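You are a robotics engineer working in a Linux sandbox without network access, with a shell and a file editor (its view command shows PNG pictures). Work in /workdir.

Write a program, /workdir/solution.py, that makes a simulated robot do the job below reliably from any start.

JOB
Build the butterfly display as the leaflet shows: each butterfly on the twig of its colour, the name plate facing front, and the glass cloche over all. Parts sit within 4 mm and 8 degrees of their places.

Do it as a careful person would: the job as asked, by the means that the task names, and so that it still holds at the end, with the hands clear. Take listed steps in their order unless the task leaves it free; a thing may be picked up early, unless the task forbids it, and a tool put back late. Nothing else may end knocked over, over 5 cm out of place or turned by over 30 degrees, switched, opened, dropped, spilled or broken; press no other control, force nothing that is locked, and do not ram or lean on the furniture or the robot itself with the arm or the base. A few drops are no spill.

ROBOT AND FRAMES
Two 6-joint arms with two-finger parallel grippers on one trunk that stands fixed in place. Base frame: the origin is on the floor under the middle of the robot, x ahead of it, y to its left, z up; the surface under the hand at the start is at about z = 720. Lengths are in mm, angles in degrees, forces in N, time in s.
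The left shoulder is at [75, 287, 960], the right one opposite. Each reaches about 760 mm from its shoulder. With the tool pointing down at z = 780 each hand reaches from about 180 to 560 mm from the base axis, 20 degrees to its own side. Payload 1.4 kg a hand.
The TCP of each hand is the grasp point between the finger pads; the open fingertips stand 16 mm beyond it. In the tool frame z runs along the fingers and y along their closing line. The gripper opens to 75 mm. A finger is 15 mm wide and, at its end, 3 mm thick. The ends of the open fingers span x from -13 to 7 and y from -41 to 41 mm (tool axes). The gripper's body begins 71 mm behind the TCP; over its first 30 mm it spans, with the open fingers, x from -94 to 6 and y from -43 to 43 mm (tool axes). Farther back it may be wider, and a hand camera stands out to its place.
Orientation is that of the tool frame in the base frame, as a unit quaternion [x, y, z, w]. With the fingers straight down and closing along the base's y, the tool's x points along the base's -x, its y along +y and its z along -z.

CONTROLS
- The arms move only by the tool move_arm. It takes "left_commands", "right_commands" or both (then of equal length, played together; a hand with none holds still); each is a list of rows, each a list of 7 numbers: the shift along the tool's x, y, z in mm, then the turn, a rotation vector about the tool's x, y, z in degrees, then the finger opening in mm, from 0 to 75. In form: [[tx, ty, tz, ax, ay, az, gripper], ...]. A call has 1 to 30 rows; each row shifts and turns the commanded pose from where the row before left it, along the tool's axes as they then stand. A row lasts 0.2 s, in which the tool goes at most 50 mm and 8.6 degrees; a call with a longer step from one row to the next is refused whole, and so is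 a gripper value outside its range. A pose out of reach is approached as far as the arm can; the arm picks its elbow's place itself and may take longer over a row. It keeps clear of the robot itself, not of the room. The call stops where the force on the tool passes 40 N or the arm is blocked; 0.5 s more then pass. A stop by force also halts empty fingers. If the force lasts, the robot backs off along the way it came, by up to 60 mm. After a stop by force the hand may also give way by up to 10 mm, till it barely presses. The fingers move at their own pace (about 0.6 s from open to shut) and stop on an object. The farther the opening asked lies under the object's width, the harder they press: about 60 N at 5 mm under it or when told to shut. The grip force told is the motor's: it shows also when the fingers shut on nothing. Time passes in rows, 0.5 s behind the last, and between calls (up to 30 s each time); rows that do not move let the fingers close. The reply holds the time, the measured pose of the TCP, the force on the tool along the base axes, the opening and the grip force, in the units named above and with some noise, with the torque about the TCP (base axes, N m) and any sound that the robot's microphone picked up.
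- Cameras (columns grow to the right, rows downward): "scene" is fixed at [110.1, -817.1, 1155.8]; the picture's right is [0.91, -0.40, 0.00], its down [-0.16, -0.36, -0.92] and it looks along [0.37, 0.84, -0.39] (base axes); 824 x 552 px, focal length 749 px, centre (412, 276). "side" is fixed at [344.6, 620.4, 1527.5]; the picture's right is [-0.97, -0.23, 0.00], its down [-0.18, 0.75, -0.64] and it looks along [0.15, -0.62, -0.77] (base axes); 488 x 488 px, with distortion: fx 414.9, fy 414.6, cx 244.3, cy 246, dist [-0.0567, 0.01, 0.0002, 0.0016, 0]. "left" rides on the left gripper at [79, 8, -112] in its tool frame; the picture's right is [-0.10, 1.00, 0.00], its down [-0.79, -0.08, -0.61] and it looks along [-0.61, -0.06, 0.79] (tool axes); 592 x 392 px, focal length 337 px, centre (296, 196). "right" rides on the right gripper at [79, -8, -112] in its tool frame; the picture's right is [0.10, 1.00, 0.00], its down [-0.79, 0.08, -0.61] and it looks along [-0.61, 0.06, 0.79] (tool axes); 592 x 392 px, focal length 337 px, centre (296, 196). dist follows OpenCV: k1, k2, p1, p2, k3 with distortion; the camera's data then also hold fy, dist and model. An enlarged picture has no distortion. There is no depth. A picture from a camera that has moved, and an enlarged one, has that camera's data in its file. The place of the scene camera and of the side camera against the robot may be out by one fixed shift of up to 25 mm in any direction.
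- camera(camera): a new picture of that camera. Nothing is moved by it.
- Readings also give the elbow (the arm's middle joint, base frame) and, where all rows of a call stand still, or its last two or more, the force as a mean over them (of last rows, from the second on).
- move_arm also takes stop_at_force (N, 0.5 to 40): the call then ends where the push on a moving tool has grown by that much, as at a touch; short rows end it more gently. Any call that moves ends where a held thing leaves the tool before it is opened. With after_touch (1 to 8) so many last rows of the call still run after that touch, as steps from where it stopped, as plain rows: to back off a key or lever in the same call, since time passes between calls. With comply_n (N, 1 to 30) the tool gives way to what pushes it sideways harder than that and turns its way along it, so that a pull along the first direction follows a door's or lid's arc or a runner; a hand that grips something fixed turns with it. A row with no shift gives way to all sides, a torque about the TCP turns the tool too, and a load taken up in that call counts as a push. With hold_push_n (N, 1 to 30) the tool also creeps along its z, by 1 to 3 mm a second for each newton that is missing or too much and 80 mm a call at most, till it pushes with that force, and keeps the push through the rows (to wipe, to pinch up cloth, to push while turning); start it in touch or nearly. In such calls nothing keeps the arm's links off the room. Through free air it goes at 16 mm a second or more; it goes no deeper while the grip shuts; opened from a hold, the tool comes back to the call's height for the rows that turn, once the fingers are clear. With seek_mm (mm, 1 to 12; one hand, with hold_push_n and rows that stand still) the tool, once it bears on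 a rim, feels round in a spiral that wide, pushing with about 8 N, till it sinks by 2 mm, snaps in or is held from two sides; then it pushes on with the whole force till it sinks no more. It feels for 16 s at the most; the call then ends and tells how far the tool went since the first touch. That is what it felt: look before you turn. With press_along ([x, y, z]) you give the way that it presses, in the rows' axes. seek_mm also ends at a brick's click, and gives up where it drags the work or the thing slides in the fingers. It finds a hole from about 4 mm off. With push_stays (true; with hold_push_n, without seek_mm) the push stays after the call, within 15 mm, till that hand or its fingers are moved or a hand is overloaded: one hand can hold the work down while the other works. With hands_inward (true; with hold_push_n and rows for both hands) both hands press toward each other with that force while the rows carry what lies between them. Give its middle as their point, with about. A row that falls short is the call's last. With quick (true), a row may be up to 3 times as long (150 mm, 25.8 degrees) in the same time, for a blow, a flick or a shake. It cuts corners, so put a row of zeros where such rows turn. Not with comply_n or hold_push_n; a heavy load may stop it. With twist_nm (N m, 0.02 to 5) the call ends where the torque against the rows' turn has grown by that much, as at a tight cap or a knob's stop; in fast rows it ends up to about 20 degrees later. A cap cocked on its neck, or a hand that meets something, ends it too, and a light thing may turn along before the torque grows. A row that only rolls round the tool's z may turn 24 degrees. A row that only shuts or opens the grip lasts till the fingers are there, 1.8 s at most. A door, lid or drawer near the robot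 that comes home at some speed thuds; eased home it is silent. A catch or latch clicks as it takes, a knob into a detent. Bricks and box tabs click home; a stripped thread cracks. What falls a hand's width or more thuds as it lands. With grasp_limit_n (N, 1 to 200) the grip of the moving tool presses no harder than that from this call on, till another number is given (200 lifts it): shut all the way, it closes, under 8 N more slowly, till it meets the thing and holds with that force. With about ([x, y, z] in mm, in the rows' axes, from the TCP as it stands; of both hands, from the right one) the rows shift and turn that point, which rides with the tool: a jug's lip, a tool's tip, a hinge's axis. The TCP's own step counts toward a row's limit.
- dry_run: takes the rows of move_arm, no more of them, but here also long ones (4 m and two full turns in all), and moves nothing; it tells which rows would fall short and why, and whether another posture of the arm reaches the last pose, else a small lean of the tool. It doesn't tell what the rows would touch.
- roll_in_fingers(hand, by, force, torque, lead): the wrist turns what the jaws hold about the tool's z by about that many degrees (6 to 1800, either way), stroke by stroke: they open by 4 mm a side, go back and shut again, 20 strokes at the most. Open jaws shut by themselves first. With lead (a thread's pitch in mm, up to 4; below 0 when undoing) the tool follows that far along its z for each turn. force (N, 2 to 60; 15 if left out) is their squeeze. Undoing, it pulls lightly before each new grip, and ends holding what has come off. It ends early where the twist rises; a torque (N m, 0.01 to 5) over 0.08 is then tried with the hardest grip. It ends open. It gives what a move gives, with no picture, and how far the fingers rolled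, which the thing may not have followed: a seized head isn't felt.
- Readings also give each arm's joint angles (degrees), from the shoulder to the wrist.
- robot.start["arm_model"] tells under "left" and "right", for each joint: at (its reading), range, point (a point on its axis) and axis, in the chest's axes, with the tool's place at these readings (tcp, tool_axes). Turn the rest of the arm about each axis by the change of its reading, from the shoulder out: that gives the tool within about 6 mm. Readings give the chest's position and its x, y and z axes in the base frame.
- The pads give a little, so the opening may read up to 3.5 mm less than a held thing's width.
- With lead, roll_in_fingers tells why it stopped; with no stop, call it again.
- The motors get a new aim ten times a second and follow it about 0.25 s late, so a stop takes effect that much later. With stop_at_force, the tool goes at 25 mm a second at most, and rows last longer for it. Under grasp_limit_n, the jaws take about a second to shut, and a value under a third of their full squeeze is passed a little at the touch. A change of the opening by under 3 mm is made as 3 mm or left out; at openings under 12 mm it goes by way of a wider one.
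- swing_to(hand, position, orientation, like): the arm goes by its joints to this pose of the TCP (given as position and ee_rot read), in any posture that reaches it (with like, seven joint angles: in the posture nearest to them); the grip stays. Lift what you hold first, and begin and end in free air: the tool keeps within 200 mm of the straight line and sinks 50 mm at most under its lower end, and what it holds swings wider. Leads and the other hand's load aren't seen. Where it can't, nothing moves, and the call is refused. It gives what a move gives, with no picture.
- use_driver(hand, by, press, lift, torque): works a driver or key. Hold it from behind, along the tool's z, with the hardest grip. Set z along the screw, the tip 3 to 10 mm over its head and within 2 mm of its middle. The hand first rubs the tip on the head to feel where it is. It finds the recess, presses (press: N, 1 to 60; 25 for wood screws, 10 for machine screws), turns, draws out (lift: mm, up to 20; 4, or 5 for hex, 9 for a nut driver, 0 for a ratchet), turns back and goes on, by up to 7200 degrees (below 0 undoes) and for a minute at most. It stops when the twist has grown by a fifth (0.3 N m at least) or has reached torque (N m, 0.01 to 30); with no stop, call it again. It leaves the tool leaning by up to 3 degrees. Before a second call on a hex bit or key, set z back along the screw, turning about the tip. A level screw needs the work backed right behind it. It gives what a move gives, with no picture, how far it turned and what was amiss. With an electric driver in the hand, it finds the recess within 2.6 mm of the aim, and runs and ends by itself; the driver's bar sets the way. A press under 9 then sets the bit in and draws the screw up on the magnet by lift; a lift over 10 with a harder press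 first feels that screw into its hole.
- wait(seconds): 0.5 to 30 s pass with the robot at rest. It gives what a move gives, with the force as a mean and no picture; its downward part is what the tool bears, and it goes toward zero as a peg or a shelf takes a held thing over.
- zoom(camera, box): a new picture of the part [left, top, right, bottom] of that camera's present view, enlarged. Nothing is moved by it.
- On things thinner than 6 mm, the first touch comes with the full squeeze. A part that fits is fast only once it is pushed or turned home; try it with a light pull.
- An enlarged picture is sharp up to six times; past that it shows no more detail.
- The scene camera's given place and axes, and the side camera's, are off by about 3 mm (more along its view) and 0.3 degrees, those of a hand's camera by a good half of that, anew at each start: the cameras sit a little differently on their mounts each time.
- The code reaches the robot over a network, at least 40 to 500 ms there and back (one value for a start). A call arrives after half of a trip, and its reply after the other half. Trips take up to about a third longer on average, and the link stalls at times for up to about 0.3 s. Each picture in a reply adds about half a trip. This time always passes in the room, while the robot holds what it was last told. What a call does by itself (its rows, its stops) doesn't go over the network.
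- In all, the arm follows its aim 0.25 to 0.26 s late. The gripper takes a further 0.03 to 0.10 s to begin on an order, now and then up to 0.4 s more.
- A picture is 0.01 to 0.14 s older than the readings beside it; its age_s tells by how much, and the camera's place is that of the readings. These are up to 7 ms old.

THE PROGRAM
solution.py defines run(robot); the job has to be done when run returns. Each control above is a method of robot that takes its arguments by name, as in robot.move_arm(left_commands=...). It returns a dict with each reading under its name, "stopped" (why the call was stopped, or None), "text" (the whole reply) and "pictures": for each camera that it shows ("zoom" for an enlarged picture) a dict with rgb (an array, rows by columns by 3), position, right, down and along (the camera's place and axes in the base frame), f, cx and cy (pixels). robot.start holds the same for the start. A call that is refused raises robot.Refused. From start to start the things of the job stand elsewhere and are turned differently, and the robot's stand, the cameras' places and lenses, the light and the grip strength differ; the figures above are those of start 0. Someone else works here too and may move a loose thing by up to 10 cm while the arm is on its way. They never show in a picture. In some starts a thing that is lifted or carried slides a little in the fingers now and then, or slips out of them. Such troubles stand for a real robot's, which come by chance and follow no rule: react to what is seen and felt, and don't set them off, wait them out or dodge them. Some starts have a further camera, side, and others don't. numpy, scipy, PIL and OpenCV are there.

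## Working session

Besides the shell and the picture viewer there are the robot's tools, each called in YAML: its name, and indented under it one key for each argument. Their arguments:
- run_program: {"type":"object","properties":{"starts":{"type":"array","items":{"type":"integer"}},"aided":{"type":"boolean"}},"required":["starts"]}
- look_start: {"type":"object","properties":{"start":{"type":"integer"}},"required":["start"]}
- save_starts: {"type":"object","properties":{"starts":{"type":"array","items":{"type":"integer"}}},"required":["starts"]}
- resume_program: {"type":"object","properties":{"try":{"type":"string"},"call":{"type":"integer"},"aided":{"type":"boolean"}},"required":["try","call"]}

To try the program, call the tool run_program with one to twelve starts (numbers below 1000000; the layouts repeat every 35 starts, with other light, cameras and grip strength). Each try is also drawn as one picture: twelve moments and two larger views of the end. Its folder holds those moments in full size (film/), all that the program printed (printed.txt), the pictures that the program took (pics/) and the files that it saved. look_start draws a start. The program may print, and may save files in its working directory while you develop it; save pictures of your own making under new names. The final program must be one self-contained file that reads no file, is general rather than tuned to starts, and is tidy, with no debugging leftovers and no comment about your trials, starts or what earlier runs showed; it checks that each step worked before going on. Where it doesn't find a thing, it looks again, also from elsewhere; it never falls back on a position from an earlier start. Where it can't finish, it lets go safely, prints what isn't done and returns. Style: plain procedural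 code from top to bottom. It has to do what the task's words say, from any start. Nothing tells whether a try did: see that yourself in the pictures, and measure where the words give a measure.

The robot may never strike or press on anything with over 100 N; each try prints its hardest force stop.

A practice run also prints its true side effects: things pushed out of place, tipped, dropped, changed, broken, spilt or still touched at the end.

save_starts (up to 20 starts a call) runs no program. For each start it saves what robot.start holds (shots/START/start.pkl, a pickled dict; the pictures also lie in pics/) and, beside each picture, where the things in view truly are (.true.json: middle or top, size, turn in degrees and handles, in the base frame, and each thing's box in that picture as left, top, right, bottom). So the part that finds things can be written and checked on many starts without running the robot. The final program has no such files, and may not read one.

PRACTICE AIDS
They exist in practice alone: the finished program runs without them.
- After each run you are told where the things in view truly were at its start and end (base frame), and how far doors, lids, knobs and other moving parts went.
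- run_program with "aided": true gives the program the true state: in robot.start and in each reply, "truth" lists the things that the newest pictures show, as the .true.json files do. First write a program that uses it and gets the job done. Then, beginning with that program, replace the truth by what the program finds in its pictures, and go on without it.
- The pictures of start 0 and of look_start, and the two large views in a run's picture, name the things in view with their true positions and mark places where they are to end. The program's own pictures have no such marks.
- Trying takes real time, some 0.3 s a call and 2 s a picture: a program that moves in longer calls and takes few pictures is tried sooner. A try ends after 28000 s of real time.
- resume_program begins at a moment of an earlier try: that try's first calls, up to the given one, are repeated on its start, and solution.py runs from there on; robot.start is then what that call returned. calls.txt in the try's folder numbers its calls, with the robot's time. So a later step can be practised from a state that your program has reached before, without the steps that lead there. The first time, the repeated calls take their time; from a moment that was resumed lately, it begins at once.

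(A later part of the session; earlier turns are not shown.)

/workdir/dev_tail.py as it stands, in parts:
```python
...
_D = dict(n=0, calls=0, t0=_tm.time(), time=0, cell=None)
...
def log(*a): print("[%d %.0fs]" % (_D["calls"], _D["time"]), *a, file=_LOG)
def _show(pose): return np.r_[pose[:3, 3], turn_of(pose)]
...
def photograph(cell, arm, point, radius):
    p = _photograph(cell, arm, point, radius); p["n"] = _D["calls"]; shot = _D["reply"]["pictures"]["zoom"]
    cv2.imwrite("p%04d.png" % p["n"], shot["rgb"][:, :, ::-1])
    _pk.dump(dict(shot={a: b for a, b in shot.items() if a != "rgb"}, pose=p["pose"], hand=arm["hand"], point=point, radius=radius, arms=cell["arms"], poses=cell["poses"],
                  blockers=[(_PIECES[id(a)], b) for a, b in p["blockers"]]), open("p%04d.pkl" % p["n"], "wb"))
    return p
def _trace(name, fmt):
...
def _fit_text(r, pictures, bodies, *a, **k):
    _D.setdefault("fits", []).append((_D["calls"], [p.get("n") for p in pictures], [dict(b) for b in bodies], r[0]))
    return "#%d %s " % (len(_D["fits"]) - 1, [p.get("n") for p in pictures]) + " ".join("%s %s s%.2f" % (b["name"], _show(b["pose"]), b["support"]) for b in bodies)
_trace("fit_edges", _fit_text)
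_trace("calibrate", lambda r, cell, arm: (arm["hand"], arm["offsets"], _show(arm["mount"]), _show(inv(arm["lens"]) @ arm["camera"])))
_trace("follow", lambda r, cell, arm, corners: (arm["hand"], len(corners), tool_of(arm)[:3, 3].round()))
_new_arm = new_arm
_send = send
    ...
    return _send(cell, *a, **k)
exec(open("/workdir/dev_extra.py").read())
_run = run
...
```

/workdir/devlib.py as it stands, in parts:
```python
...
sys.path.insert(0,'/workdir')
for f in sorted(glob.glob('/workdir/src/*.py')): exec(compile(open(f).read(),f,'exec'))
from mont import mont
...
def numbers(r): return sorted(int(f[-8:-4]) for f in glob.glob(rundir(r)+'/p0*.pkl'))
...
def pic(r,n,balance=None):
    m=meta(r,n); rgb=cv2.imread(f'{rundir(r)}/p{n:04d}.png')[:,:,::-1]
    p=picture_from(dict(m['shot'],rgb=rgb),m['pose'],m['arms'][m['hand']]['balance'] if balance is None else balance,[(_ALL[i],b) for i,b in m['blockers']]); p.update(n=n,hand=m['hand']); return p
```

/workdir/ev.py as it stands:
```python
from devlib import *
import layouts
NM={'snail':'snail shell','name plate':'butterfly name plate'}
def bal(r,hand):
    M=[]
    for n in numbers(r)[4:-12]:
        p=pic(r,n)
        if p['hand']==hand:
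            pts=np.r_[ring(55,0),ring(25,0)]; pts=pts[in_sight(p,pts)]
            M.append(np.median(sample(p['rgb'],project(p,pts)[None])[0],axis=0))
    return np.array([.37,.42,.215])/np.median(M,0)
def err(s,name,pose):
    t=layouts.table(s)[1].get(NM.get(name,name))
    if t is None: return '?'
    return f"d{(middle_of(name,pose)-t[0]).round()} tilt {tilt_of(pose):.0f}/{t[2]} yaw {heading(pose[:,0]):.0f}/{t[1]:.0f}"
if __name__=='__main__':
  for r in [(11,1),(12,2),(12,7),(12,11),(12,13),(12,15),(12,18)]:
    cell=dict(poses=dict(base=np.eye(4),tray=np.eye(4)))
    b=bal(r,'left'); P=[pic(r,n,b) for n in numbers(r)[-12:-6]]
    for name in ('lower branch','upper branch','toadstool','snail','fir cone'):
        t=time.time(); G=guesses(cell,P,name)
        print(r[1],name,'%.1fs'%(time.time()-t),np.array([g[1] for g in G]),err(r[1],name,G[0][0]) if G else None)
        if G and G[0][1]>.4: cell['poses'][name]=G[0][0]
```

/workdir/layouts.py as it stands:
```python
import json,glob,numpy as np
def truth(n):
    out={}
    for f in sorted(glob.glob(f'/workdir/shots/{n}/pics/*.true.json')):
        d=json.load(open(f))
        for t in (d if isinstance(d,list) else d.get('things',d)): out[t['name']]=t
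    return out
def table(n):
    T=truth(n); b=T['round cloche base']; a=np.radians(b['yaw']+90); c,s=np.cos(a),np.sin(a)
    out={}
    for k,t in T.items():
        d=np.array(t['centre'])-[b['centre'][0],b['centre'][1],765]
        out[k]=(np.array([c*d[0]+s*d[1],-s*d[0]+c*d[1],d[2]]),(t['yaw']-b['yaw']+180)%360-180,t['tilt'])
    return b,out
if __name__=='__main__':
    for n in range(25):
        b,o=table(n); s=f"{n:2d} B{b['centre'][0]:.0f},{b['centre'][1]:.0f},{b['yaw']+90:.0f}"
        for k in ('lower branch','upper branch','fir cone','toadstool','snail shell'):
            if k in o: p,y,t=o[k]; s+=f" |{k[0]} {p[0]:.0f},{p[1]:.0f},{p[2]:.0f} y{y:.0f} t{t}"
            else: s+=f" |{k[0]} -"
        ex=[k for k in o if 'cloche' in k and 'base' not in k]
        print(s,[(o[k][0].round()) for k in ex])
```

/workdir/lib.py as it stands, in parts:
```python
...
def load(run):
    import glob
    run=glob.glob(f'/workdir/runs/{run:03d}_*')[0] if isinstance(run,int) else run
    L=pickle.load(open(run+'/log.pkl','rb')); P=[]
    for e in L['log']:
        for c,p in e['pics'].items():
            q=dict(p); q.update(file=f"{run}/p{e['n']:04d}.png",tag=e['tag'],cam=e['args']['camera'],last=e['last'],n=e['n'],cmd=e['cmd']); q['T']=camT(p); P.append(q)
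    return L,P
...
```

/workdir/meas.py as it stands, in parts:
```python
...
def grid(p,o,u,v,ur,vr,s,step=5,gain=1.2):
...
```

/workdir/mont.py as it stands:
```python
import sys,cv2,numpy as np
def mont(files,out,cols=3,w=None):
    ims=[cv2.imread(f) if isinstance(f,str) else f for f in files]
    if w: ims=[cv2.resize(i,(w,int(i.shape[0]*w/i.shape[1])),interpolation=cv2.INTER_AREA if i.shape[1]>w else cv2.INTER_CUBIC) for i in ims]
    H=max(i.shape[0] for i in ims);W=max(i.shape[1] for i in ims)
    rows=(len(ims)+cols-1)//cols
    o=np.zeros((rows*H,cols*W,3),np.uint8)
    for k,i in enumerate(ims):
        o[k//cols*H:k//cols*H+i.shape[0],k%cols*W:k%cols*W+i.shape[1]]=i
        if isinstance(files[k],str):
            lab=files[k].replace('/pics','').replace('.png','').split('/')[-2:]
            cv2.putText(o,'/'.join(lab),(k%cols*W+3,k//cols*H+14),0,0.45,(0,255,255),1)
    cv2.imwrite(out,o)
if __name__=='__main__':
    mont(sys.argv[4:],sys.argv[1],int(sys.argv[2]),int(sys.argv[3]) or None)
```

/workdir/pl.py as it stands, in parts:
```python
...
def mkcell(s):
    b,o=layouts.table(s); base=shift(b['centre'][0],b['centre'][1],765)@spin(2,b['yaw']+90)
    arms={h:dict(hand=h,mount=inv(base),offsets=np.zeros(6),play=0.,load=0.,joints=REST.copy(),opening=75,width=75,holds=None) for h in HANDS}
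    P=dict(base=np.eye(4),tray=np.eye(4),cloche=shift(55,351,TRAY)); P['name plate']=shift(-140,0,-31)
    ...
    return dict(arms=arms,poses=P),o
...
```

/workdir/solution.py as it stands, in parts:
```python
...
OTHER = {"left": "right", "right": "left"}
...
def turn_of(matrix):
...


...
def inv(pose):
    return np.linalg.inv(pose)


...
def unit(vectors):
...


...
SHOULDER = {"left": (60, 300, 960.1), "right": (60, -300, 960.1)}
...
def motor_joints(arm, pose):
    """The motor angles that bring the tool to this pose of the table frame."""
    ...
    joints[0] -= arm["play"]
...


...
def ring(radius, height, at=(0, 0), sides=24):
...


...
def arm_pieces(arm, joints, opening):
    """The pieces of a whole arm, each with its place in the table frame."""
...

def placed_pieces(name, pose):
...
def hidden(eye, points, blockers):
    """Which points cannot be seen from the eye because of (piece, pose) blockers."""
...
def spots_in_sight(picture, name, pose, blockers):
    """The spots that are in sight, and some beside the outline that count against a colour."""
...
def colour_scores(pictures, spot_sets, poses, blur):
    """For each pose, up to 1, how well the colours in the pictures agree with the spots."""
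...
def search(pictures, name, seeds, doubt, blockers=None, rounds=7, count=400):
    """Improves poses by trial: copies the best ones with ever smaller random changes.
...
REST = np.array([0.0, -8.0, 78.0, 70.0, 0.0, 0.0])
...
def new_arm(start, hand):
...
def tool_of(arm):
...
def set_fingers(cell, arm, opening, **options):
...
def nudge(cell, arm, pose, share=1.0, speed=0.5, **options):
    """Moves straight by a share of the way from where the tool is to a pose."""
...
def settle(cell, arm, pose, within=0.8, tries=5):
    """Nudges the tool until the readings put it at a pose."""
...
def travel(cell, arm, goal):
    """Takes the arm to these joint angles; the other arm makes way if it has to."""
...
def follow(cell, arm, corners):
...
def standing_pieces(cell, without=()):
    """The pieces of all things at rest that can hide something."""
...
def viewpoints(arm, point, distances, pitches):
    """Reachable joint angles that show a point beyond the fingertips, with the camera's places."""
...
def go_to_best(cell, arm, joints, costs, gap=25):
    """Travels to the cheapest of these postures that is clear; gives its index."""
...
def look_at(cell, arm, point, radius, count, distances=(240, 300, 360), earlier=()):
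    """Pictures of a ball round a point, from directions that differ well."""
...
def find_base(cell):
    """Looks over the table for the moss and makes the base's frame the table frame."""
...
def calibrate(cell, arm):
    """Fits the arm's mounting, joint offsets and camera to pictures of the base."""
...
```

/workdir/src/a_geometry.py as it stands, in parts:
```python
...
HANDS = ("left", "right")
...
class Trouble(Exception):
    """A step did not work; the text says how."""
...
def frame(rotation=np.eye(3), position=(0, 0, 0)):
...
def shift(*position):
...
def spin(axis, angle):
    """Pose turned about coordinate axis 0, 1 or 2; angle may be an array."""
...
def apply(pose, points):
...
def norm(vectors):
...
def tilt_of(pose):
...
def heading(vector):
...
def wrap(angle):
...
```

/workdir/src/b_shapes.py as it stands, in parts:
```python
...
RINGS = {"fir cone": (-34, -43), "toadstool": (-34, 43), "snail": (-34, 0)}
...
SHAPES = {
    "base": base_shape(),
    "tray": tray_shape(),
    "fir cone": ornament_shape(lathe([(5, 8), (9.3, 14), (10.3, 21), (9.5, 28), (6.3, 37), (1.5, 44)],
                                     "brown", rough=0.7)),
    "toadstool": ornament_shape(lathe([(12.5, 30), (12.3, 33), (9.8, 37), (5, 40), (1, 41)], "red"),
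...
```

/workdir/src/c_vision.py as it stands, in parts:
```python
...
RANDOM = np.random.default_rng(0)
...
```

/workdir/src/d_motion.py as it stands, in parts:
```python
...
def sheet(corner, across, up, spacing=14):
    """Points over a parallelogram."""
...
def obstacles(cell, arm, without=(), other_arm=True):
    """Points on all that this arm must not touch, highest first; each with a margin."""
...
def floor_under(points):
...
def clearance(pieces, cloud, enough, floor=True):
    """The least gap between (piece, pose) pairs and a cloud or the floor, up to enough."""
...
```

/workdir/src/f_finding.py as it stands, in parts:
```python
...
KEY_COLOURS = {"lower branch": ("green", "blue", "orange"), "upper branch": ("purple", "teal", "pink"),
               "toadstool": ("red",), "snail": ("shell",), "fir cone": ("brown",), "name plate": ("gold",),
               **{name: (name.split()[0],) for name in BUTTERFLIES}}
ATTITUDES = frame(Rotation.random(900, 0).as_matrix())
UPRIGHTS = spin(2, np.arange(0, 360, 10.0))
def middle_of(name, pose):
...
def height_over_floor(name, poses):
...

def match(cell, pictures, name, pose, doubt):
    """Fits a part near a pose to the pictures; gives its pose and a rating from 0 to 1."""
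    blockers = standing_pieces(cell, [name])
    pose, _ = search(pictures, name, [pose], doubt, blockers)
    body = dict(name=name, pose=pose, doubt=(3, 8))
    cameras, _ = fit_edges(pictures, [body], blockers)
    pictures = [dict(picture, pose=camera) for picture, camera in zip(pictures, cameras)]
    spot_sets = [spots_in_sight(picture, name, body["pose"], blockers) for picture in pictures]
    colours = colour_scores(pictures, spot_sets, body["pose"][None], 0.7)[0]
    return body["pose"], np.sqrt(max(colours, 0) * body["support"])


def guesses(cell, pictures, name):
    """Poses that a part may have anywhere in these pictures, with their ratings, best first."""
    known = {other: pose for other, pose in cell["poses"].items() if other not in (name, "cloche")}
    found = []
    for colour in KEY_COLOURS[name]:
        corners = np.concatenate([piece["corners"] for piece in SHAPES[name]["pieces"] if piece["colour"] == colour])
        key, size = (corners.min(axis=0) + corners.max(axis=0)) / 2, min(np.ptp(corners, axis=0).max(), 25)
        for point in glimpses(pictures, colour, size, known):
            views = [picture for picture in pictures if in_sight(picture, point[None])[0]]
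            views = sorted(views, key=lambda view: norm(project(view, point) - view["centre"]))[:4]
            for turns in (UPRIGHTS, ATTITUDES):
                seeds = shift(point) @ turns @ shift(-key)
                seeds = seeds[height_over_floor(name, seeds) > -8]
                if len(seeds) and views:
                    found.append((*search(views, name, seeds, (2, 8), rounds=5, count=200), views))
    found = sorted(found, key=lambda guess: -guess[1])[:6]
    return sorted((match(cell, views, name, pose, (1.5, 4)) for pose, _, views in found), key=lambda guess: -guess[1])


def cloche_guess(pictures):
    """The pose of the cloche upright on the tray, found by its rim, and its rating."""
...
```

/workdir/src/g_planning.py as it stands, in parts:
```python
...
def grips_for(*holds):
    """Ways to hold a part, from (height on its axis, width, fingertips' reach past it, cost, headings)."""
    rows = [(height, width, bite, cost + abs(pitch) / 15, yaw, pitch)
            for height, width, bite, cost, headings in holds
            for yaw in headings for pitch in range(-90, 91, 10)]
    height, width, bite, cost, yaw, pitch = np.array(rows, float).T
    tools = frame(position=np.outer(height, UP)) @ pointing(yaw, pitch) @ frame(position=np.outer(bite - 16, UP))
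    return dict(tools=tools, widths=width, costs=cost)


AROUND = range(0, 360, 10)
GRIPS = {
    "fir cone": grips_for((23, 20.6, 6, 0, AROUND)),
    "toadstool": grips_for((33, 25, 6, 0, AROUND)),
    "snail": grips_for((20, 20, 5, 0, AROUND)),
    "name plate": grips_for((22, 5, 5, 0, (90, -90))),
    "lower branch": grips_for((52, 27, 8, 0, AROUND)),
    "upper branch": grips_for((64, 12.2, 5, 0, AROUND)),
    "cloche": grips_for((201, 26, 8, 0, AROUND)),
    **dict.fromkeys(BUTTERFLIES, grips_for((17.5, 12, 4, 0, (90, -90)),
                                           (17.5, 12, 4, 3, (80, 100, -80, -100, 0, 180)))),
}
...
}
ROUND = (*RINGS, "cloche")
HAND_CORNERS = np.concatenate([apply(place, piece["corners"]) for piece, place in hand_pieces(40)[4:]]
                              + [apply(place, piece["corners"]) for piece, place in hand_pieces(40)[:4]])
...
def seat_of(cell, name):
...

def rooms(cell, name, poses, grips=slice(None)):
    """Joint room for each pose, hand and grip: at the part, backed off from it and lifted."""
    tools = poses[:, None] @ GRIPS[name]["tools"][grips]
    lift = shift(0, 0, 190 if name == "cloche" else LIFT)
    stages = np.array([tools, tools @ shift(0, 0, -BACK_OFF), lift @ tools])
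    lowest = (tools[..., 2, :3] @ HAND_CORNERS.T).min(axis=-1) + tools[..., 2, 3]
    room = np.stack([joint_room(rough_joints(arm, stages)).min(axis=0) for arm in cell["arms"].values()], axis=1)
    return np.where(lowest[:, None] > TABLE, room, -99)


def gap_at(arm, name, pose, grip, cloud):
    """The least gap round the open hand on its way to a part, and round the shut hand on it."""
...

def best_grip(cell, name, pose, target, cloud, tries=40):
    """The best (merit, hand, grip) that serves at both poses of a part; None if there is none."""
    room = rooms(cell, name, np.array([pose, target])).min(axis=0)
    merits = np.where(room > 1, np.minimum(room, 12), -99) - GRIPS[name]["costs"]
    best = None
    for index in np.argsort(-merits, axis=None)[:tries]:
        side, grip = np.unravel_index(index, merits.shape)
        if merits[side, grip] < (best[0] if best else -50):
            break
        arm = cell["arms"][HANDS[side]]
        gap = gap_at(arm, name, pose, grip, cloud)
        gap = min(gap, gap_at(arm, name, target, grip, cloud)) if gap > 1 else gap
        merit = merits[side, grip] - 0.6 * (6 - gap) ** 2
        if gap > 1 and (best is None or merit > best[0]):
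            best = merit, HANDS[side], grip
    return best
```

View /workdir/v/a.png

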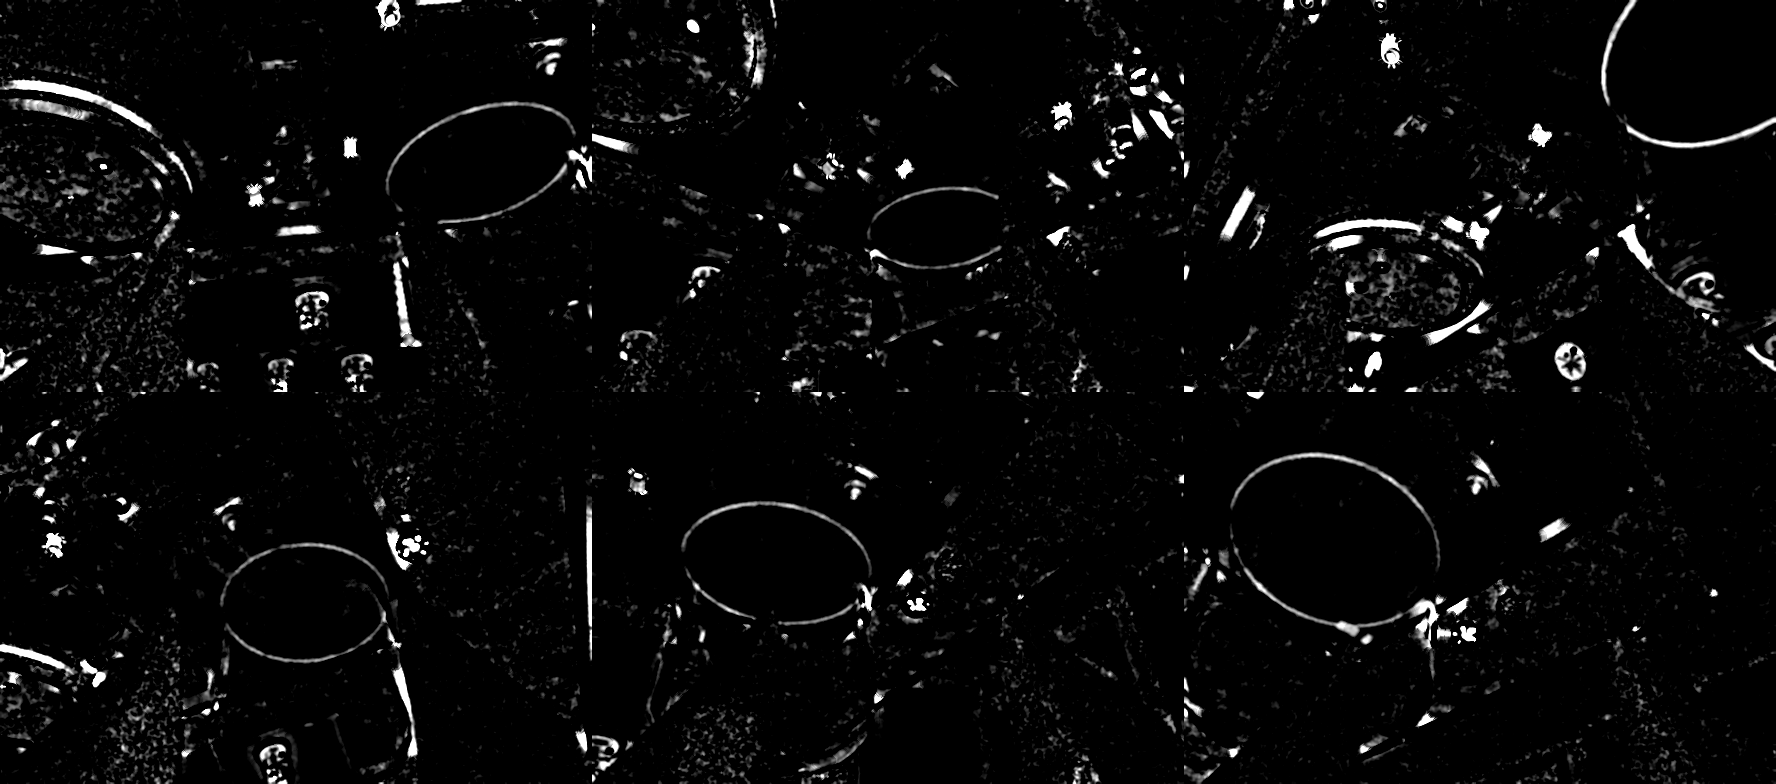

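```bash
cd /workdir && python3 - <<'E'
s=open('src/g_planning.py').read()
s=s[:s.index('def best_grip')]
s=s.replace("for pitch in range(-90, 91, 10)]","for pitch in range(-90, 91, 10 if len(headings) > 8 else 5)]")
s=s.replace('''    "upper branch": grips_for((64, 12.2, 5, 0, AROUND)),''','''    "upper branch": grips_for((64, 12.2, 5, 0, AROUND), (47, 19, 5, 2, AROUND)),''')
s=s.replace('''(17.5, 12, 4, 3, (80, 100, -80, -100, 0, 180)))),''','''(17.5, 12, 4, 2, (78, 102, -78, -102, 0, 180)))),''')
s=s.replace('''def rooms(cell, name, poses, grips=slice(None)):''','''def rooms(cell, name, poses):''').replace('''GRIPS[name]["tools"][grips]''','''GRIPS[name]["tools"]''')
s+='''def rocked(pose, yaws, tilts, yaw_cost):
    """A butterfly's pose turned on its pin and tipped toward the robot, with the costs."""
    yaw, tilt = (grid.ravel() for grid in np.meshgrid(yaws, tilts))
    tipped = shift(0, 0, 10) @ spin(1, -tilt) @ shift(0, 0, -10)
    return shift(pose[:3, 3]) @ tipped @ frame(pose[:3, :3]) @ spin(2, yaw), yaw_cost * np.abs(yaw) + 1.5 * tilt


def starts_for(name, pose):
    """The poses that the grip may be aimed at, with their costs."""
    if name in BUTTERFLIES and tilt_of(pose) < 15:
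        return rocked(pose, (0, -10, 10), (0, 4), 0.3)
    return pose[None], np.zeros(1)


def ends_for(name, seat):
    """The poses in which a part may go into its seat, with their costs."""
    if name in BUTTERFLIES:
        return rocked(seat, (0, -3, 3), (0, 2), 0.8)
    poses = seat @ UPRIGHTS if name in ROUND else seat[None]
    return poses, np.zeros(len(poses))


def merits_of(cell, name, poses, costs):
    room = rooms(cell, name, poses)
    return np.where(room > 1, np.minimum(room, 12) - 12, -999) - costs[:, None, None]


def best_move(cell, name, starts, ends, cloud, patience=1500):
    """The best hand and grip to take a part from one of its starts to one of its ends, or None."""
    poses, gaps, best = (starts[0], ends[0]), {}, None
    merits = merits_of(cell, name, *starts)[:, None] + merits_of(cell, name, *ends) - GRIPS[name]["costs"]
    for index in np.argsort(-merits, axis=None):
        *choice, side, grip = np.unravel_index(index, merits.shape)
        merit = merits.flat[index]
        if merit < (best["merit"] + 0.5 if best else -99) or len(gaps) > (patience / 10 if best else patience):
            break
        for stage, which in enumerate(choice):
            if (stage, which, side, grip) not in gaps:
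                gaps[stage, which, side, grip] = gap_at(cell["arms"][HANDS[side]], name, poses[stage][which], grip, cloud)
            gap = gaps[stage, which, side, grip]
            merit -= 0.5 * (6 - gap) ** 2 if gap > 1 else 999
            if gap <= 1:
                break
        if merit > (best["merit"] if best else -99):
            best = dict(merit=merit, hand=HANDS[side], grip=grip, start=poses[0][choice[0]], end=poses[1][choice[1]])
    return best


def stopovers(cell, name, cloud):
    """Free places and stable attitudes in which a part can be set down, to be gripped anew."""
    attitudes = [frame(cell["poses"][name][:3, :3])]
    if name in RESTING:
        attitudes.append(RESTING[name])
    spots = sheet((-130, -480, 0), (240, 0, 0), (0, 980, 0), 20)
    spots = spots[np.argsort(norm(spots - middle_of(name, cell["poses"][name])))]
    low, found = cloud[:, cloud[2] < 60], []
    for attitude, yaw in itertools.product(attitudes, range(0, 360, 30)):
        pose, taken = spin(2, yaw) @ attitude @ shift(-SHAPES[name]["middle"]), []
        for spot in spots:
            if len(taken) < 4 and all(norm(spot - other) > 90 for other in taken):
                placed = shift(spot) @ pose
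                placed = shift(0, 0, -height_over_floor(name, placed)) @ placed
                if (np.ptp(floor_under(apply(placed, SHAPES[name]["hull"]["corners"]))) == 0
                        and clearance([(SHAPES[name]["hull"], placed)], low, 6, False) >= 6):
                    taken.append(spot)
                    found.append(placed)
    return np.array(found)


def plan(cell, name):
    """The next move of a part: into its seat, or to a stopover if no one grip will do."""
    cloud = obstacles(cell, cell["arms"]["left"], [name], other_arm=False)
    starts, ends = starts_for(name, cell["poses"][name]), ends_for(name, seat_of(cell, name))
    direct = best_move(cell, name, starts, ends, cloud)
    if direct and (direct["merit"] > -22 or name not in RESTING):
        return dict(direct, final=True)
    stops = stopovers(cell, name, cloud)
    if len(stops):
        at_stops = merits_of(cell, name, stops, np.zeros(len(stops)))
        first, second = ((at_stops + merits_of(cell, name, *side).max(axis=0) - GRIPS[name]["costs"]).max(axis=(1, 2))
                         for side in (starts, ends))
        for index in np.argsort(-first - np.maximum(second, -60) + RANDOM.random(len(stops)))[:25]:
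            stop = stops[index][None], np.zeros(1)
            there = best_move(cell, name, starts, stop, cloud, 150)
            if there and (second[index] < -60 or best_move(cell, name, stop, ends, cloud, 150)):
                return dict(there, final=False)
    if direct:
        return dict(direct, final=True)
    raise Trouble("no grip reaches both the part and its seat")
'''
s=s.replace('''ROUND = (*RINGS, "cloche")''','''ROUND = (*RINGS, "cloche")
RESTING = {"lower branch": spin(1, 35), **dict.fromkeys(("upper branch", *RINGS), np.eye(4))}''')
open('src/g_planning.py','w').write(s)
E
cat > t.py <<'E'
from ev import *
from pl import mkcell
for r in [(11,1),(12,2),(12,7),(12,11),(12,13),(12,15),(12,18)]:
    cell,o=mkcell(r[1]); P=cell['poses']
    b=bal(r,'left'); X=[pic(r,n,b) for n in numbers(r)[-12:-6]]
    for name in ('lower branch','upper branch','toadstool','snail','fir cone'): P[name]=guesses(cell,X,name)[0][0]
    pickle.dump(cell,open(f'v/cell{r[1]}.pkl','wb'))
    print(r,P['lower branch'][2,:3],P['upper branch'][2,:3],height_over_floor('lower branch',P['lower branch']).round(1))
E
python3 t.py
cat > pl2.py <<'E'
from devlib import *
def desc(name,g):
    T=GRIPS[name]['tools'][g]; y=heading(T[:,1])-90; d=spin(2,-y)@T
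    return 'z%.0f y%.0f p%.0f'%((T@[0,0,11,1])[2],wrap(y),np.degrees(np.arctan2(d[0,2],-d[2,2])))
ORDER=['fir cone','snail','toadstool','name plate','lower branch']+[c+' butterfly' for c in('blue','white','green','orange')]+['upper branch']+[c+' butterfly' for c in('pink','yellow','purple','teal','red')]+['cloche']
if __name__=='__main__':
  for s in (1,2,7,11,13,15,18):
    cell=pickle.load(open(f'v/cell{s}.pkl','rb')); P=cell['poses']; out=[]; t=time.time()
    for name in ORDER:
        for k in range(4):
            try: m=plan(cell,name)
            except Trouble as e: out.append(name[:4]+' FAIL'); break
            out.append('%s %.0f%s %s'%(name[:4],m['merit'],m['hand'][0],desc(name,m['grip']))+('' if m['final'] else ' ->STOP%s'%middle_of(name,m['end']).round()))
            P[name]=m['end']
            if m['final']: break
        P[name]=seat_of(cell,name)
    print(s,'%.0fs'%(time.time()-t),' | '.join(out))
E
python3 pl2.py
```

```text
(11, 1) [-0.58 -0.    0.81] [ 0.01 -0.01  1.  ] -1.1
(12, 2) [-0.01  0.    1.  ] [0. 0. 1.] 3.5
(12, 7) [-0.01  0.    1.  ] [0. 0. 1.] 3.9
(12, 11) [-0.66  0.18  0.73] [ 0. -0.  1.] -1.0
(12, 13) [-0.43 -0.33  0.84] [0.16 0.75 0.64] -2.5
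(12, 15) [-0.31  0.48  0.82] [ 0.01 -0.01  1.  ] -1.9
(12, 18) [ 1.   -0.   -0.04] [-0.  0.  1.] -0.5
1 7s fir  -3l z22 y-50 p40 | snai -4l z20 y-120 p30 | toad -2l z32 y30 p30 | name -4r z22 y90 p0 | lowe -3l z50 y0 p50 | blue -6r z18 y-90 p-10 | whit -16r z18 y78 p30 | gree -11r z18 y78 p30 | oran -8r z18 y102 p0 | uppe -14l z47 y110 p40 ->STOP[-38. 128.  -1.] | uppe -3r z64 y60 p20 | pink -15r z18 y78 p30 | yell -11r z18 y78 p20 | purp -5r z18 y-90 p-20 | teal -10r z18 y-102 p-15 | red  -11r z18 y-90 p-5 | cloc -5l z200 y40 p70
2 7s fir  -3l z22 y60 p40 | snai -3l z20 y-80 p30 | toad FAIL | name -4r z22 y90 p0 | lowe -1r z49 y30 p20 | blue -8r z18 y-90 p-10 | whit -13r z18 y-90 p-15 | gree -7r z18 y-90 p-20 | oran -4r z18 y102 p0 | uppe -6r z64 y90 p60 | pink -13r z18 y78 p30 | yell -10r z18 y78 p15 | purp -4r z18 y-90 p-20 | teal -6r z18 y-90 p-15 | red  -8r z18 y-90 p-5 | cloc -5l z200 y-30 p70
7 4s fir  0r z22 y140 p0 | snai -3l z20 y80 p-30 | toad -1l z32 y-20 p-10 | name -4r z22 y90 p0 | lowe 0r z49 y-10 p0 | blue -1r z18 y90 p0 | whit -3r z18 y-90 p-5 | gree -3r z18 y-90 p0 | oran -1r z18 y-90 p0 | uppe -2r z64 y-60 p-10 | pink -3r z18 y90 p0 | yell -7r z18 y-78 p10 | purp -3r z18 y-90 p-10 | teal -1r z18 y-90 p0 | red  -4r z18 y-90 p-5 | cloc -5l z200 y0 p70
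11 5s fir  -2l z22 y160 p-20 | snai -1l z20 y120 p-10 | toad FAIL | name -4r z22 y90 p0 | lowe -2l z49 y-10 p30 | blue -6r z18 y90 p20 | whit -11r z18 y90 p30 | gree -5r z18 y90 p20 | oran -1r z18 y90 p0 | uppe -4l z64 y10 p40 | pink -8r z18 y90 p30 | yell -8r z18 y78 p15 | purp -9r z18 y-90 p-20 | teal -5r z18 y-90 p-20 | red  -7r z18 y-78 p-15 | cloc -4l z200 y-10 p60
13 3s fir  -1r z22 y-90 p20 | snai -2l z20 y-60 p20 | toad -2l z32 y110 p-30 | name -4r z22 y90 p0 | lowe -1r z49 y50 p20 | blue -3r z18 y90 p5 | whit -6r z18 y-90 p-10 | gree -3r z18 y-90 p0 | oran -1r z18 y-90 p0 | uppe -9l z64 y-100 p90 | pink -5r z18 y90 p20 | yell -5r z18 y78 p5 | purp -3r z18 y-90 p-15 | teal -2r z18 y-90 p0 | red  -4r z18 y-90 p-5 | cloc -5l z200 y-50 p70
15 4s fir  FAIL | snai -3l z20 y50 p30 | toad -1l z32 y160 p-10 | name -4r z22 y90 p0 | lowe -11l z49 y80 p-20 | blue -3r z18 y90 p10 | whit -6r z18 y-90 p-10 | gree -3r z18 y-90 p0 | oran -1r z18 y-90 p0 | uppe -2r z64 y-30 p10 | pink -5r z18 y90 p20 | yell -6r z18 y78 p5 | purp -3r z18 y-90 p-15 | teal -2r z18 y-90 p-5 | red  -4r z18 y-90 p-5 | cloc -5l z200 y20 p70
18 8s fir  -3l z22 y-160 p40 | snai -4l z20 y170 p40 | toad -3l z32 y110 p-30 | name -5r z22 y90 p15 | lowe FAIL | blue -11r z18 y78 p45 | whit -31r z18 y78 p45 | gree -24r z18 y78 p45 | oran -25r z18 y78 p45 | uppe -4r z64 y70 p40 | pink -23r z18 y78 p50 | yell -22r z18 y78 p30 | purp -16r z18 y78 p45 | teal -16r z18 y78 p50 | red  -21r z18 y78 p45 | cloc -5l z200 y-10 p70
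```

```bash
cd /workdir && python3 - <<'E'
def sub(f,a,b,n=1):
    s=open(f).read(); assert s.count(a)>=1,(f,a); open(f,'w').write(s.replace(a,b) if n==0 else s.replace(a,b,n))
F='src/f_finding.py'
s=open(F).read()
a=s.index('def match('); b=s.index('def guesses(')
s=s[:a]+'''def match(cell, pictures, name, pose, doubt, host=None):
    """Fits a part near a pose to the pictures, and with it the thing that it goes on.

    Gives the part's pose and a rating from 0 to 1.
    """
    blockers = standing_pieces(cell, [name])
    bodies = [dict(name=name, pose=search(pictures, name, [pose], doubt, blockers)[0], doubt=doubt)]
    if host:
        bodies.append(dict(name=host, pose=cell["poses"][host], doubt=(1, 0.3 if host == "base" else 1.5)))
    cameras, _ = fit_edges(pictures, bodies, standing_pieces(cell, [name, host]), slack=(0.9, 0.15))
    if host and bodies[1]["support"] > 0.3:
        cell["poses"][host] = bodies[1]["pose"]
    pictures = [dict(picture, pose=camera) for picture, camera in zip(pictures, cameras)]
    spot_sets = [spots_in_sight(picture, name, bodies[0]["pose"], blockers) for picture in pictures]
    colours = colour_scores(pictures, spot_sets, bodies[0]["pose"][None], 0.7)[0]
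    return bodies[0]["pose"], np.sqrt(max(colours, 0) * bodies[0]["support"])


'''+s[b:]
s=s.replace("pose, (1.5, 4)) for pose","pose, (2, 6)) for pose")
s+='''

def nearer_arm(cell, point):
    return min(cell["arms"].values(), key=lambda arm: norm(apply(arm["mount"], SHOULDER[arm["hand"]]) - point))


def survey(cell, places, count):
    """Wide pictures of these places on the table."""
    pictures = []
    for place in places:
        point = np.r_[place, -20.0]
        pictures += look_at(cell, nearer_arm(cell, point), point, 150, count, (340, 400))
    return pictures


def take_stock(cell):
    """Looks over the tray and notes where each part lies."""
    pictures = survey(cell, LEFT_PLACES, 2)
    pose, rating = cloche_guess(pictures)
    if rating > 0.2:
        cell["poses"]["cloche"] = pose
    travel(cell, cell["arms"]["left"], REST)
    pictures += survey(cell, RIGHT_PLACES, 2)
    for name in sorted(KEY_COLOURS, key=lambda name: name in RINGS):
        for pose, rating in guesses(cell, pictures, name)[:1]:
            if rating > 0.4:
                cell["poses"][name] = pose


def inspect(cell, name, pose):
    """Looks closely at a place where a part should be; tells whether it is there."""
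    point = middle_of(name, pose)
    pictures = look_at(cell, nearer_arm(cell, point), point, SHAPES[name]["radius"] + 25, 2, (200, 250, 320))
    found = match(cell, pictures, name, pose, (2, 5))
    if found[1] < 0.7:
        found = max([found] + guesses(cell, pictures, name), key=lambda guess: guess[1])
    if found[1] > 0.55:
        cell["poses"][name] = found[0]
    return found[1] > 0.55


def locate(cell, name):
    """Makes sure where a part lies: where it was last seen, else round there, else anywhere."""
    rounds = [LEFT_PLACES + RIGHT_PLACES]
    if name in cell["poses"]:
        last = cell["poses"].pop(name)
        if inspect(cell, name, last):
            return
        rounds.insert(0, [last[:2, 3]])
    for places in rounds:
        for pose, rating in guesses(cell, survey(cell, places, 3), name)[:2]:
            if rating > 0.3 and inspect(cell, name, pose):
                return
    raise Trouble("it was not found")
'''
s=s.replace('''ATTITUDES = frame(''','''LEFT_PLACES = [(60, 180), (-130, 190), (-140, 380), (-40, 480)]
RIGHT_PLACES = [(-110, -30), (0, -170), (-50, -330)]
ATTITUDES = frame(''')
open(F,'w').write(s)
E
cat > src/h_handling.py <<'E'


# ---------------------------------------------------------------- handling

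HOVER = 12.0


def held_pose(arm):
    return tool_of(arm) @ arm["held"]


def check_hold(arm):
    if arm["width"] < arm["expected"] - 4.5 or arm["width"] > arm["expected"] + 5:
        raise Trouble("it is not held properly")


def take(cell, arm, name, move):
    """Grips a part as planned, with last looks on the way, and lifts it."""
    pose, grip = cell["poses"][name], GRIPS[name]["tools"][move["grip"]]
    aim, width = inv(pose) @ move["start"], GRIPS[name]["widths"][move["grip"]]
    arm["opening"] = width + SPARE_OPENING
    travel(cell, arm, motor_joints(arm, pose @ aim @ grip @ shift(0, 0, -BACK_OFF)))
    for back in (BACK_OFF, 20):
        settle(cell, arm, pose @ aim @ grip @ shift(0, 0, -back), 2.5)
        picture = photograph(cell, arm, middle_of(name, pose), SHAPES[name]["radius"] + 8)
        pose, rating = match(cell, [picture], name, pose, (1.5, 2))
        if rating < 0.3:
            raise Trouble("it is no longer where it was")
    cell["poses"][name] = pose
    settle(cell, arm, pose @ aim @ grip @ shift(0, 0, -7), 1.5, 2)
    settle(cell, arm, pose @ aim @ grip, 1.0)
    held = inv(tool_of(arm)) @ pose @ aim
    set_fingers(cell, arm, 0.0, grasp_limit_n=40)
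    arm.update(holds=name, held=held, expected=width)
    cell["poses"].pop(name)
    check_hold(arm)
    tool = tool_of(arm)
    for height, speed in ((16, 0.15), (LIFT, 0.4)):
        nudge(cell, arm, shift(0, 0, height) @ tool, speed=speed)
    check_hold(arm)


def watch(cell, arm, points):
    """Brings the other hand's camera to where it sees these points from the side."""
    watcher, middle = cell["arms"][OTHER[arm["hand"]]], points.mean(axis=0)
    joints, eyes = viewpoints(watcher, middle, (230, 280, 340, 420), (0, 12, 24, 34, 44, 54))
    blockers = standing_pieces(cell) + arm_pieces(arm, arm["joints"], arm["width"])
    blockers += placed_pieces(arm["holds"], held_pose(arm))
    blind = np.mean([hidden(point, eyes, blockers) for point in points], axis=0)
    own = unit((tool_of(arm) @ arm["camera"])[:3, 3] - middle)
    costs = (60 * blind + 25 * (unit(eyes - middle) @ own) ** 2 + norm(eyes - middle) / 25
             + 10 * unit(eyes - middle)[:, 2] + np.abs(joints - watcher["joints"]).max(axis=1) / 15)
    go_to_best(cell, watcher, joints, costs, 35)


def line_up(cell, arm, host, place, entry):
    """Brings the held part over a place on a host, as both cameras see it; gives the goal."""
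    name = arm["holds"]
    goal = cell["poses"][host] @ place
    travel(cell, arm, motor_joints(arm, shift(0, 0, entry + HOVER + 8) @ goal @ inv(arm["held"])))
    check_hold(arm)
    settle(cell, arm, shift(0, 0, entry + HOVER) @ goal @ inv(arm["held"]), 2.5, 2)
    watch(cell, arm, np.r_[apply(goal, ring(4, entry + 1, sides=5)),
                           apply(held_pose(arm), [(0, 0, -1), (0, 0, -5)])])
    for index in range(5):
        point = (middle_of(name, held_pose(arm)) + goal[:3, 3]) / 2
        pictures = [photograph(cell, each, point, SHAPES[name]["radius"] + 25) for each in cell["arms"].values()]
        pose, rating = match(cell, pictures, name, held_pose(arm), (2, 5) if index == 0 else (1, 2), host)
        if rating < 0.3:
            raise Trouble("it does not sit in the fingers as expected")
        change = inv(held_pose(arm)) @ pose
        arm["held"] = inv(tool_of(arm)) @ pose
        goal = cell["poses"][host] @ place
        if index and norm(change[:3, 3]) < 1 and norm(turn_of(change)[:2]) < 1.5:
            break
        settle(cell, arm, shift(0, 0, entry + 5) @ goal @ inv(arm["held"]), 1.2, 4)
    return goal


def sink(cell, arm, goal, entry):
    """Lowers the held part into its hole."""
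    def offset():
        return held_pose(arm)[:3, 3] - goal[:3, 3]

    def aim(height, share=1.0):
        nudge(cell, arm, shift(0, 0, height) @ goal @ inv(arm["held"]), share, 0.1)
        log("  aim", height, offset(), turn_of(held_pose(arm) @ inv(goal)), _D["reply"][arm["hand"] + "_contact_force"])

    for attempt in range(4):
        for _ in range(10):
            if norm(offset()[:2]) < 0.5 and offset()[2] < entry + 3:
                break
            aim(entry + 1.5, 0.7)
        aim(entry - 4)
        if offset()[2] > entry - 2:
            aim(entry - 4)
        if offset()[2] < entry - 2:
            aim(0)
            aim(-1)
            aim(-2)
            return
        aim(entry + 4)
    raise Trouble("it does not go in")


def let_go(cell, arm):
    """Opens the fingers a little and backs the hand off along them."""
    cell["poses"][arm["holds"]] = held_pose(arm)
    arm["holds"] = None
    set_fingers(cell, arm, arm["expected"] + SPARE_OPENING - 2)
    tool = tool_of(arm)
    for back, speed in ((14, 0.15), (BACK_OFF, 0.4)):
        nudge(cell, arm, tool @ shift(0, 0, -back), speed=speed)


def off_seat(cell, name):
    """By how many mm and degrees a part is off its seat."""
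    error = inv(seat_of(cell, name)) @ cell["poses"][name]
    angle = tilt_of(error) if name in ROUND else norm(turn_of(error))
    return norm(error[:3, 3]), angle


def install(cell, name):
    """Puts one part in its seat."""
    host, _, depth = SEATS[name]
    for _ in range(6):
        locate(cell, name)
        move = plan(cell, name)
        arm = cell["arms"][move["hand"]]
        take(cell, arm, name, move)
        if move["final"]:
            goal = line_up(cell, arm, host, inv(cell["poses"][host]) @ move["end"], depth)
            sink(cell, arm, goal, depth)
        else:
            goal = line_up(cell, arm, "base", inv(cell["poses"]["base"]) @ move["end"], 0)
            settle(cell, arm, shift(0, 0, -1) @ goal @ inv(arm["held"]), 1, 3)
        let_go(cell, arm)
        if move["final"]:
            point = middle_of(name, cell["poses"][name])
            pictures = [photograph(cell, each, point, SHAPES[name]["radius"] + 25) for each in cell["arms"].values()]
            cell["poses"][name], rating = match(cell, pictures, name, cell["poses"][name], (1.5, 3), host)
            log("SEATED", name, off_seat(cell, name), rating)
            return
E
cat > src/z_main.py <<'E'


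# -------------------------------------------------------------------- job

STEPS = (("fir cone", "snail", "toadstool", "name plate"),
         ("lower branch",),
         ("blue butterfly", "white butterfly", "green butterfly", "orange butterfly"),
         ("upper branch",),
         ("pink butterfly", "yellow butterfly", "purple butterfly", "teal butterfly", "red butterfly"))


def prepare(cell):
    for arm in cell["arms"].values():
        follow(cell, arm, [arm["joints"], REST])
    find_base(cell)
    for hand in HANDS[::-1]:
        calibrate(cell, cell["arms"][hand])
        travel(cell, cell["arms"][hand], REST)
    take_stock(cell)


def run(robot):
    cell = dict(robot=robot, poses={}, done=[], arms={hand: new_arm(robot.start, hand) for hand in HANDS})
    prepare(cell)
    for step in STEPS:
        for name in step:
            if name not in cell["done"]:
                install(cell, name)
                cell["done"].append(name)
E
cat > build.py <<'E'
# build.py [final] [resume RUN START CALL]
import glob,sys,base64
s=''.join(open(f).read() for f in sorted(glob.glob('/workdir/src/*.py')))
if 'final' not in sys.argv:
    extra=open('/workdir/dev_extra.py').read()
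    if 'resume' in sys.argv:
        r,st,c=map(int,sys.argv[sys.argv.index('resume')+1:][:3])
        f=glob.glob(f'/workdir/runs/{r:03d}_start{st}*/cp{c:04d}.pkl')[0]
        extra+=f'\nimport base64\ndef prepare(cell):\n    cell.update(_pk.loads(base64.b64decode({base64.b64encode(open(f,"rb").read())!r}))); _D["calls"]={c}; _D["cell"]=cell\n'
        extra+='def new_arm(*a): return None\n'
    s+=open('/workdir/dev_tail.py').read().replace('exec(open("/workdir/dev_extra.py").read())',extra)
open('/workdir/solution.py','w').write(s); print(len(s.split('\n')),'lines')
E
python3 - <<'E'
s=open('/workdir/dev_tail.py').read()
s=s.replace('''_trace("fit_edges", _fit_text)''','''_fit_edges = fit_edges
def fit_edges(pictures, bodies, *a, **k):
    r = _fit_edges(pictures, bodies, *a, **k); _D["fit"] = _fit_text(r, pictures, bodies); return r
def _match_text(r, cell, pictures, name, pose, doubt, host=None):
    f = _D["fits"][-1]
    return "#%d %s %s %s d%s r%.2f s%s" % (len(_D["fits"]) - 1, f[1], name, _show(r[0]).round(1), np.r_[r[0][:3, 3] - pose[:3, 3], turn_of(r[0] @ inv(pose))].round(1), r[1], np.array([b["support"] for b in f[2]]))
_match = match
_trace("match", _match_text)
_guesses, _loud = guesses, match
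def guesses(cell, pictures, name):
    global match
    match = _match
    try: g = _guesses(cell, pictures, name)
    finally: match = _loud
    log("guesses", name, np.array([x[1] for x in g]), (middle_of(name, g[0][0]).round(), "tilt %.0f" % tilt_of(g[0][0])) if g else None); return g
def _grip_text(name, g):
    T = GRIPS[name]["tools"][g]; y = heading(T[:, 1]) - 90; d = spin(2, -y) @ T
    return "z%.0f y%.0f p%.0f" % ((T @ [0, 0, 11, 1])[2], wrap(y), np.degrees(np.arctan2(d[0, 2], -d[2, 2])))
_trace("plan", lambda m, cell, name: "%s merit %.0f %s %s final %s start%s end%s" % (name, m["merit"], m["hand"], _grip_text(name, m["grip"]), m["final"], turn_of(m["start"] @ inv(cell["poses"][name])).round(), _show(m["end"]).round()))
_trace("take", lambda r, cell, arm, name, move: "width %.1f" % arm["width"])
_install = install
def install(cell, name):
    _pk.dump({k: v for k, v in cell.items() if k != "robot"}, open("cp%04d.pkl" % _D["calls"], "wb")); log("=====", name)
    return _install(cell, name)''')
s=s.replace('''_trace("follow", lambda r, cell, arm, corners: (arm["hand"], len(corners), tool_of(arm)[:3, 3].round()))\n''','')
open('/workdir/dev_tail.py','w').write(s)
E
python3 build.py && python3 -c "import ast;ast.parse(open('/workdir/solution.py').read())"
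```

```text
1575 lines
```

run_program:
  starts: [0]

```text
start 0: the program ran to its end; ended at 207 s after 93 calls; force stops 0; side effects: flutter cone is still touched; picture: runs/013_start0/film.png
truly, at the start (base frame, mm): round cloche base middle [496.0, -50.0, 747.0], turned -90.0 degrees; lower branch middle [428.0, 141.0, 765.0], turned -90.0 degrees; blue butterfly middle [474.0, -310.0, 763.0], turned -90.0 degrees; orange butterfly middle [549.0, -340.0, 763.0], turned -90.0 degrees; white butterfly middle [399.0, -354.0, 763.0], turned -90.0 degrees; green butterfly middle [550.0, -190.0, 763.0], turned -90.0 degrees; upper branch middle [336.0, 126.0, 764.0], turned -72.0 degrees; yellow butterfly middle [399.0, -429.0, 763.0], turned -90.0 degrees; red butterfly middle [550.0, -265.0, 763.0], turned -90.0 degrees; pink butterfly middle [399.0, -279.0, 763.0], turned -90.0 degrees; teal butterfly middle [474.0, -385.0, 763.0], turned -90.0 degrees; purple butterfly middle [475.0, -235.0, 763.0], turned -90.0 degrees; snail shell middle [435.0, 267.0, 744.0], turned -57.0 degrees; toadstool middle [363.0, 394.0, 750.0], turned -180.0 degrees; fir cone middle [348.0, 285.0, 751.0], turned 143.0 degrees; butterfly name plate middle [356.0, -49.0, 748.0], turned -90.0 degrees
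truly, at the end (base frame, mm): round cloche base middle [496.0, -50.0, 747.0], turned -90.0 degrees; lower branch middle [428.0, 141.0, 765.0], turned -90.0 degrees; blue butterfly middle [474.0, -310.0, 763.0], turned -90.0 degrees; orange butterfly middle [549.0, -340.0, 763.0], turned -90.0 degrees; white butterfly middle [399.0, -354.0, 763.0], turned -90.0 degrees; green butterfly middle [550.0, -190.0, 763.0], turned -90.0 degrees; upper branch middle [336.0, 126.0, 764.0], turned -72.0 degrees; yellow butterfly middle [399.0, -429.0, 763.0], turned -90.0 degrees; red butterfly middle [550.0, -265.0, 763.0], turned -90.0 degrees; pink butterfly middle [399.0, -279.0, 763.0], turned -90.0 degrees; teal butterfly middle [474.0, -385.0, 763.0], turned -90.0 degrees; purple butterfly middle [475.0, -235.0, 763.0], turned -90.0 degrees; snail shell middle [435.0, 267.0, 744.0], turned -57.0 degrees; toadstool middle [363.0, 394.0, 750.0], turned -180.0 degrees; fir cone middle [348.0, 285.0, 786.0], turned 143.0 degrees; butterfly name plate middle [356.0, -49.0, 748.0], turned -90.0 degrees
  File "solution.py", line 1560, in install
    return _install(cell, name)
  File "solution.py", line 1453, in install
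    goal = line_up(cell, arm, host, inv(cell["poses"][host]) @ move["end"], depth)
  File "solution.py", line 1381, in line_up
    travel(cell, arm, motor_joints(arm, shift(0, 0, entry + HOVER + 8) @ goal @ inv(arm["held"])))
    ~~~~~~^^^^^^^^^^^^^^^^^^^^^^^^^^^^^^^^^^^^^^^^^^^^^^^^^^^^^^^^^^^^^^^^^^^^^^^^^^^^^^^^^^^^^^^^
  File "solution.py", line 846, in travel
    raise Trouble("no clear way for the %s arm" % arm["hand"])
<run_path>.Trouble: no clear way for the left arm

calls 93 robot time 207 real 260
```

```bash
cd /workdir && cut -c1-220 runs/013_start0/log.txt | grep -v "^  \|^Trace" | tail -40
```

```text
[25 42s] calibrate ('right', array([-0.06, -0.09,  0.4 , -1.15,  1.06,  0.06]), array([-485.47,   45.8 , -765.93,   -0.03,   -0.72,    0.14]), array([ 1.57,  0.23, -0.9 , -0.17, -0.05, -0.11])) (33.9s)
[46 75s] calibrate ('left', array([ 0.24,  0.06, -0.18,  1.05, -1.75, -0.21]), array([-481.43,   53.  , -768.44,    0.28,   -0.6 ,    0.66]), array([ 0.37,  0.84,  0.09, -0.13,  0.05,  0.02])) (28.5s)
[76 126s] guesses lower branch [0.76 0.76 0.74 0.73 0.26 0.24] (array([-70., 191.,  -1.]), 'tilt 1')
[76 126s] guesses upper branch [0.82 0.82 0.82 0.82 0.81 0.81] (array([-162.,  176.,   -1.]), 'tilt 1')
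[76 126s] guesses name plate [0.34 0.27 0.17 0.17 0.14 0.12] (array([-63., 313., -20.]), 'tilt 46')
[76 126s] guesses green butterfly [0.65 0.65 0.32 0.31 0.29 0.11] (array([  55., -139.,   -4.]), 'tilt 0')
[76 126s] guesses white butterfly [0.25 0.24 0.21 0.2  0.2  0.17] (array([ -71., -127.,  114.]), 'tilt 67')
[76 126s] guesses orange butterfly [0.61 0.39 0.36 0.33 0.31 0.3 ] (array([  56., -289.,   -2.]), 'tilt 8')
[76 126s] guesses blue butterfly [0.35 0.27 0.24 0.2  0.16 0.11] (array([-164.,  243.,   53.]), 'tilt 62')
[76 126s] guesses purple butterfly [0.46 0.44 0.37 0.31 0.3  0.2 ] (array([-121.,   66.,  128.]), 'tilt 29')
[76 126s] guesses teal butterfly [0.33 0.29 0.26 0.26 0.21 0.21] (array([-148.,  158.,   71.]), 'tilt 14')
[76 126s] guesses pink butterfly [0.26 0.22 0.22 0.19 0.15 0.14] (array([-159.,  225.,   27.]), 'tilt 99')
[76 126s] guesses red butterfly [0.35 0.3  0.27 0.24 0.21 0.18] (array([-185.,  127.,  101.]), 'tilt 103')
[76 126s] guesses yellow butterfly [0.29 0.19 0.15 0.13 0.13 0.08] (array([-247.,  218.,   85.]), 'tilt 90')
[76 126s] guesses toadstool [0.67 0.32 0.29 0.28 0.17 0.15] (array([-138.,  444.,  -17.]), 'tilt 6')
[76 126s] guesses snail [0.8  0.78 0.45 0.37 0.2  0.18] (array([-64., 317., -21.]), 'tilt 3')
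[76 126s] guesses fir cone [0.87 0.77 0.44 0.43 0.42 0.34] (array([-152.,  335.,  -13.]), 'tilt 2')
[76 126s] ===== fir cone
[80 160s] match #132 [78, 80] fir cone [-152.1  335.8  -33.6    0.6   -0.3   63.3] d[0.  1.7 1.9 2.2 0.5 3.9] r0.84 s[0.88] (0.1s)
[80 160s] plan fir cone merit -2 left z22 y-10 p30 final True start[ 0. -0.  0.] end[-34. -43.  -8.   0.   0. -20.] (0.1s)
[82 168s] match #133 [82] fir cone [-151.7  335.4  -35.6    0.5   -1.8   61.8] d[ 0.4 -0.4 -2.1  0.6 -1.3 -1.5] r0.75 s[0.84] (0.1s)
[84 169s] match #134 [84] fir cone [-151.5  334.9  -36.     0.9   -3.    61.3] d[ 0.2 -0.5 -0.4  0.9 -0.7 -0.5] r0.75 s[0.87] (0.3s)
[92 179s] take width 19.6 (15.9s)
[93 207s] Traceback (most recent call last):
<run_path>.Trouble: no clear way for the left arm
```

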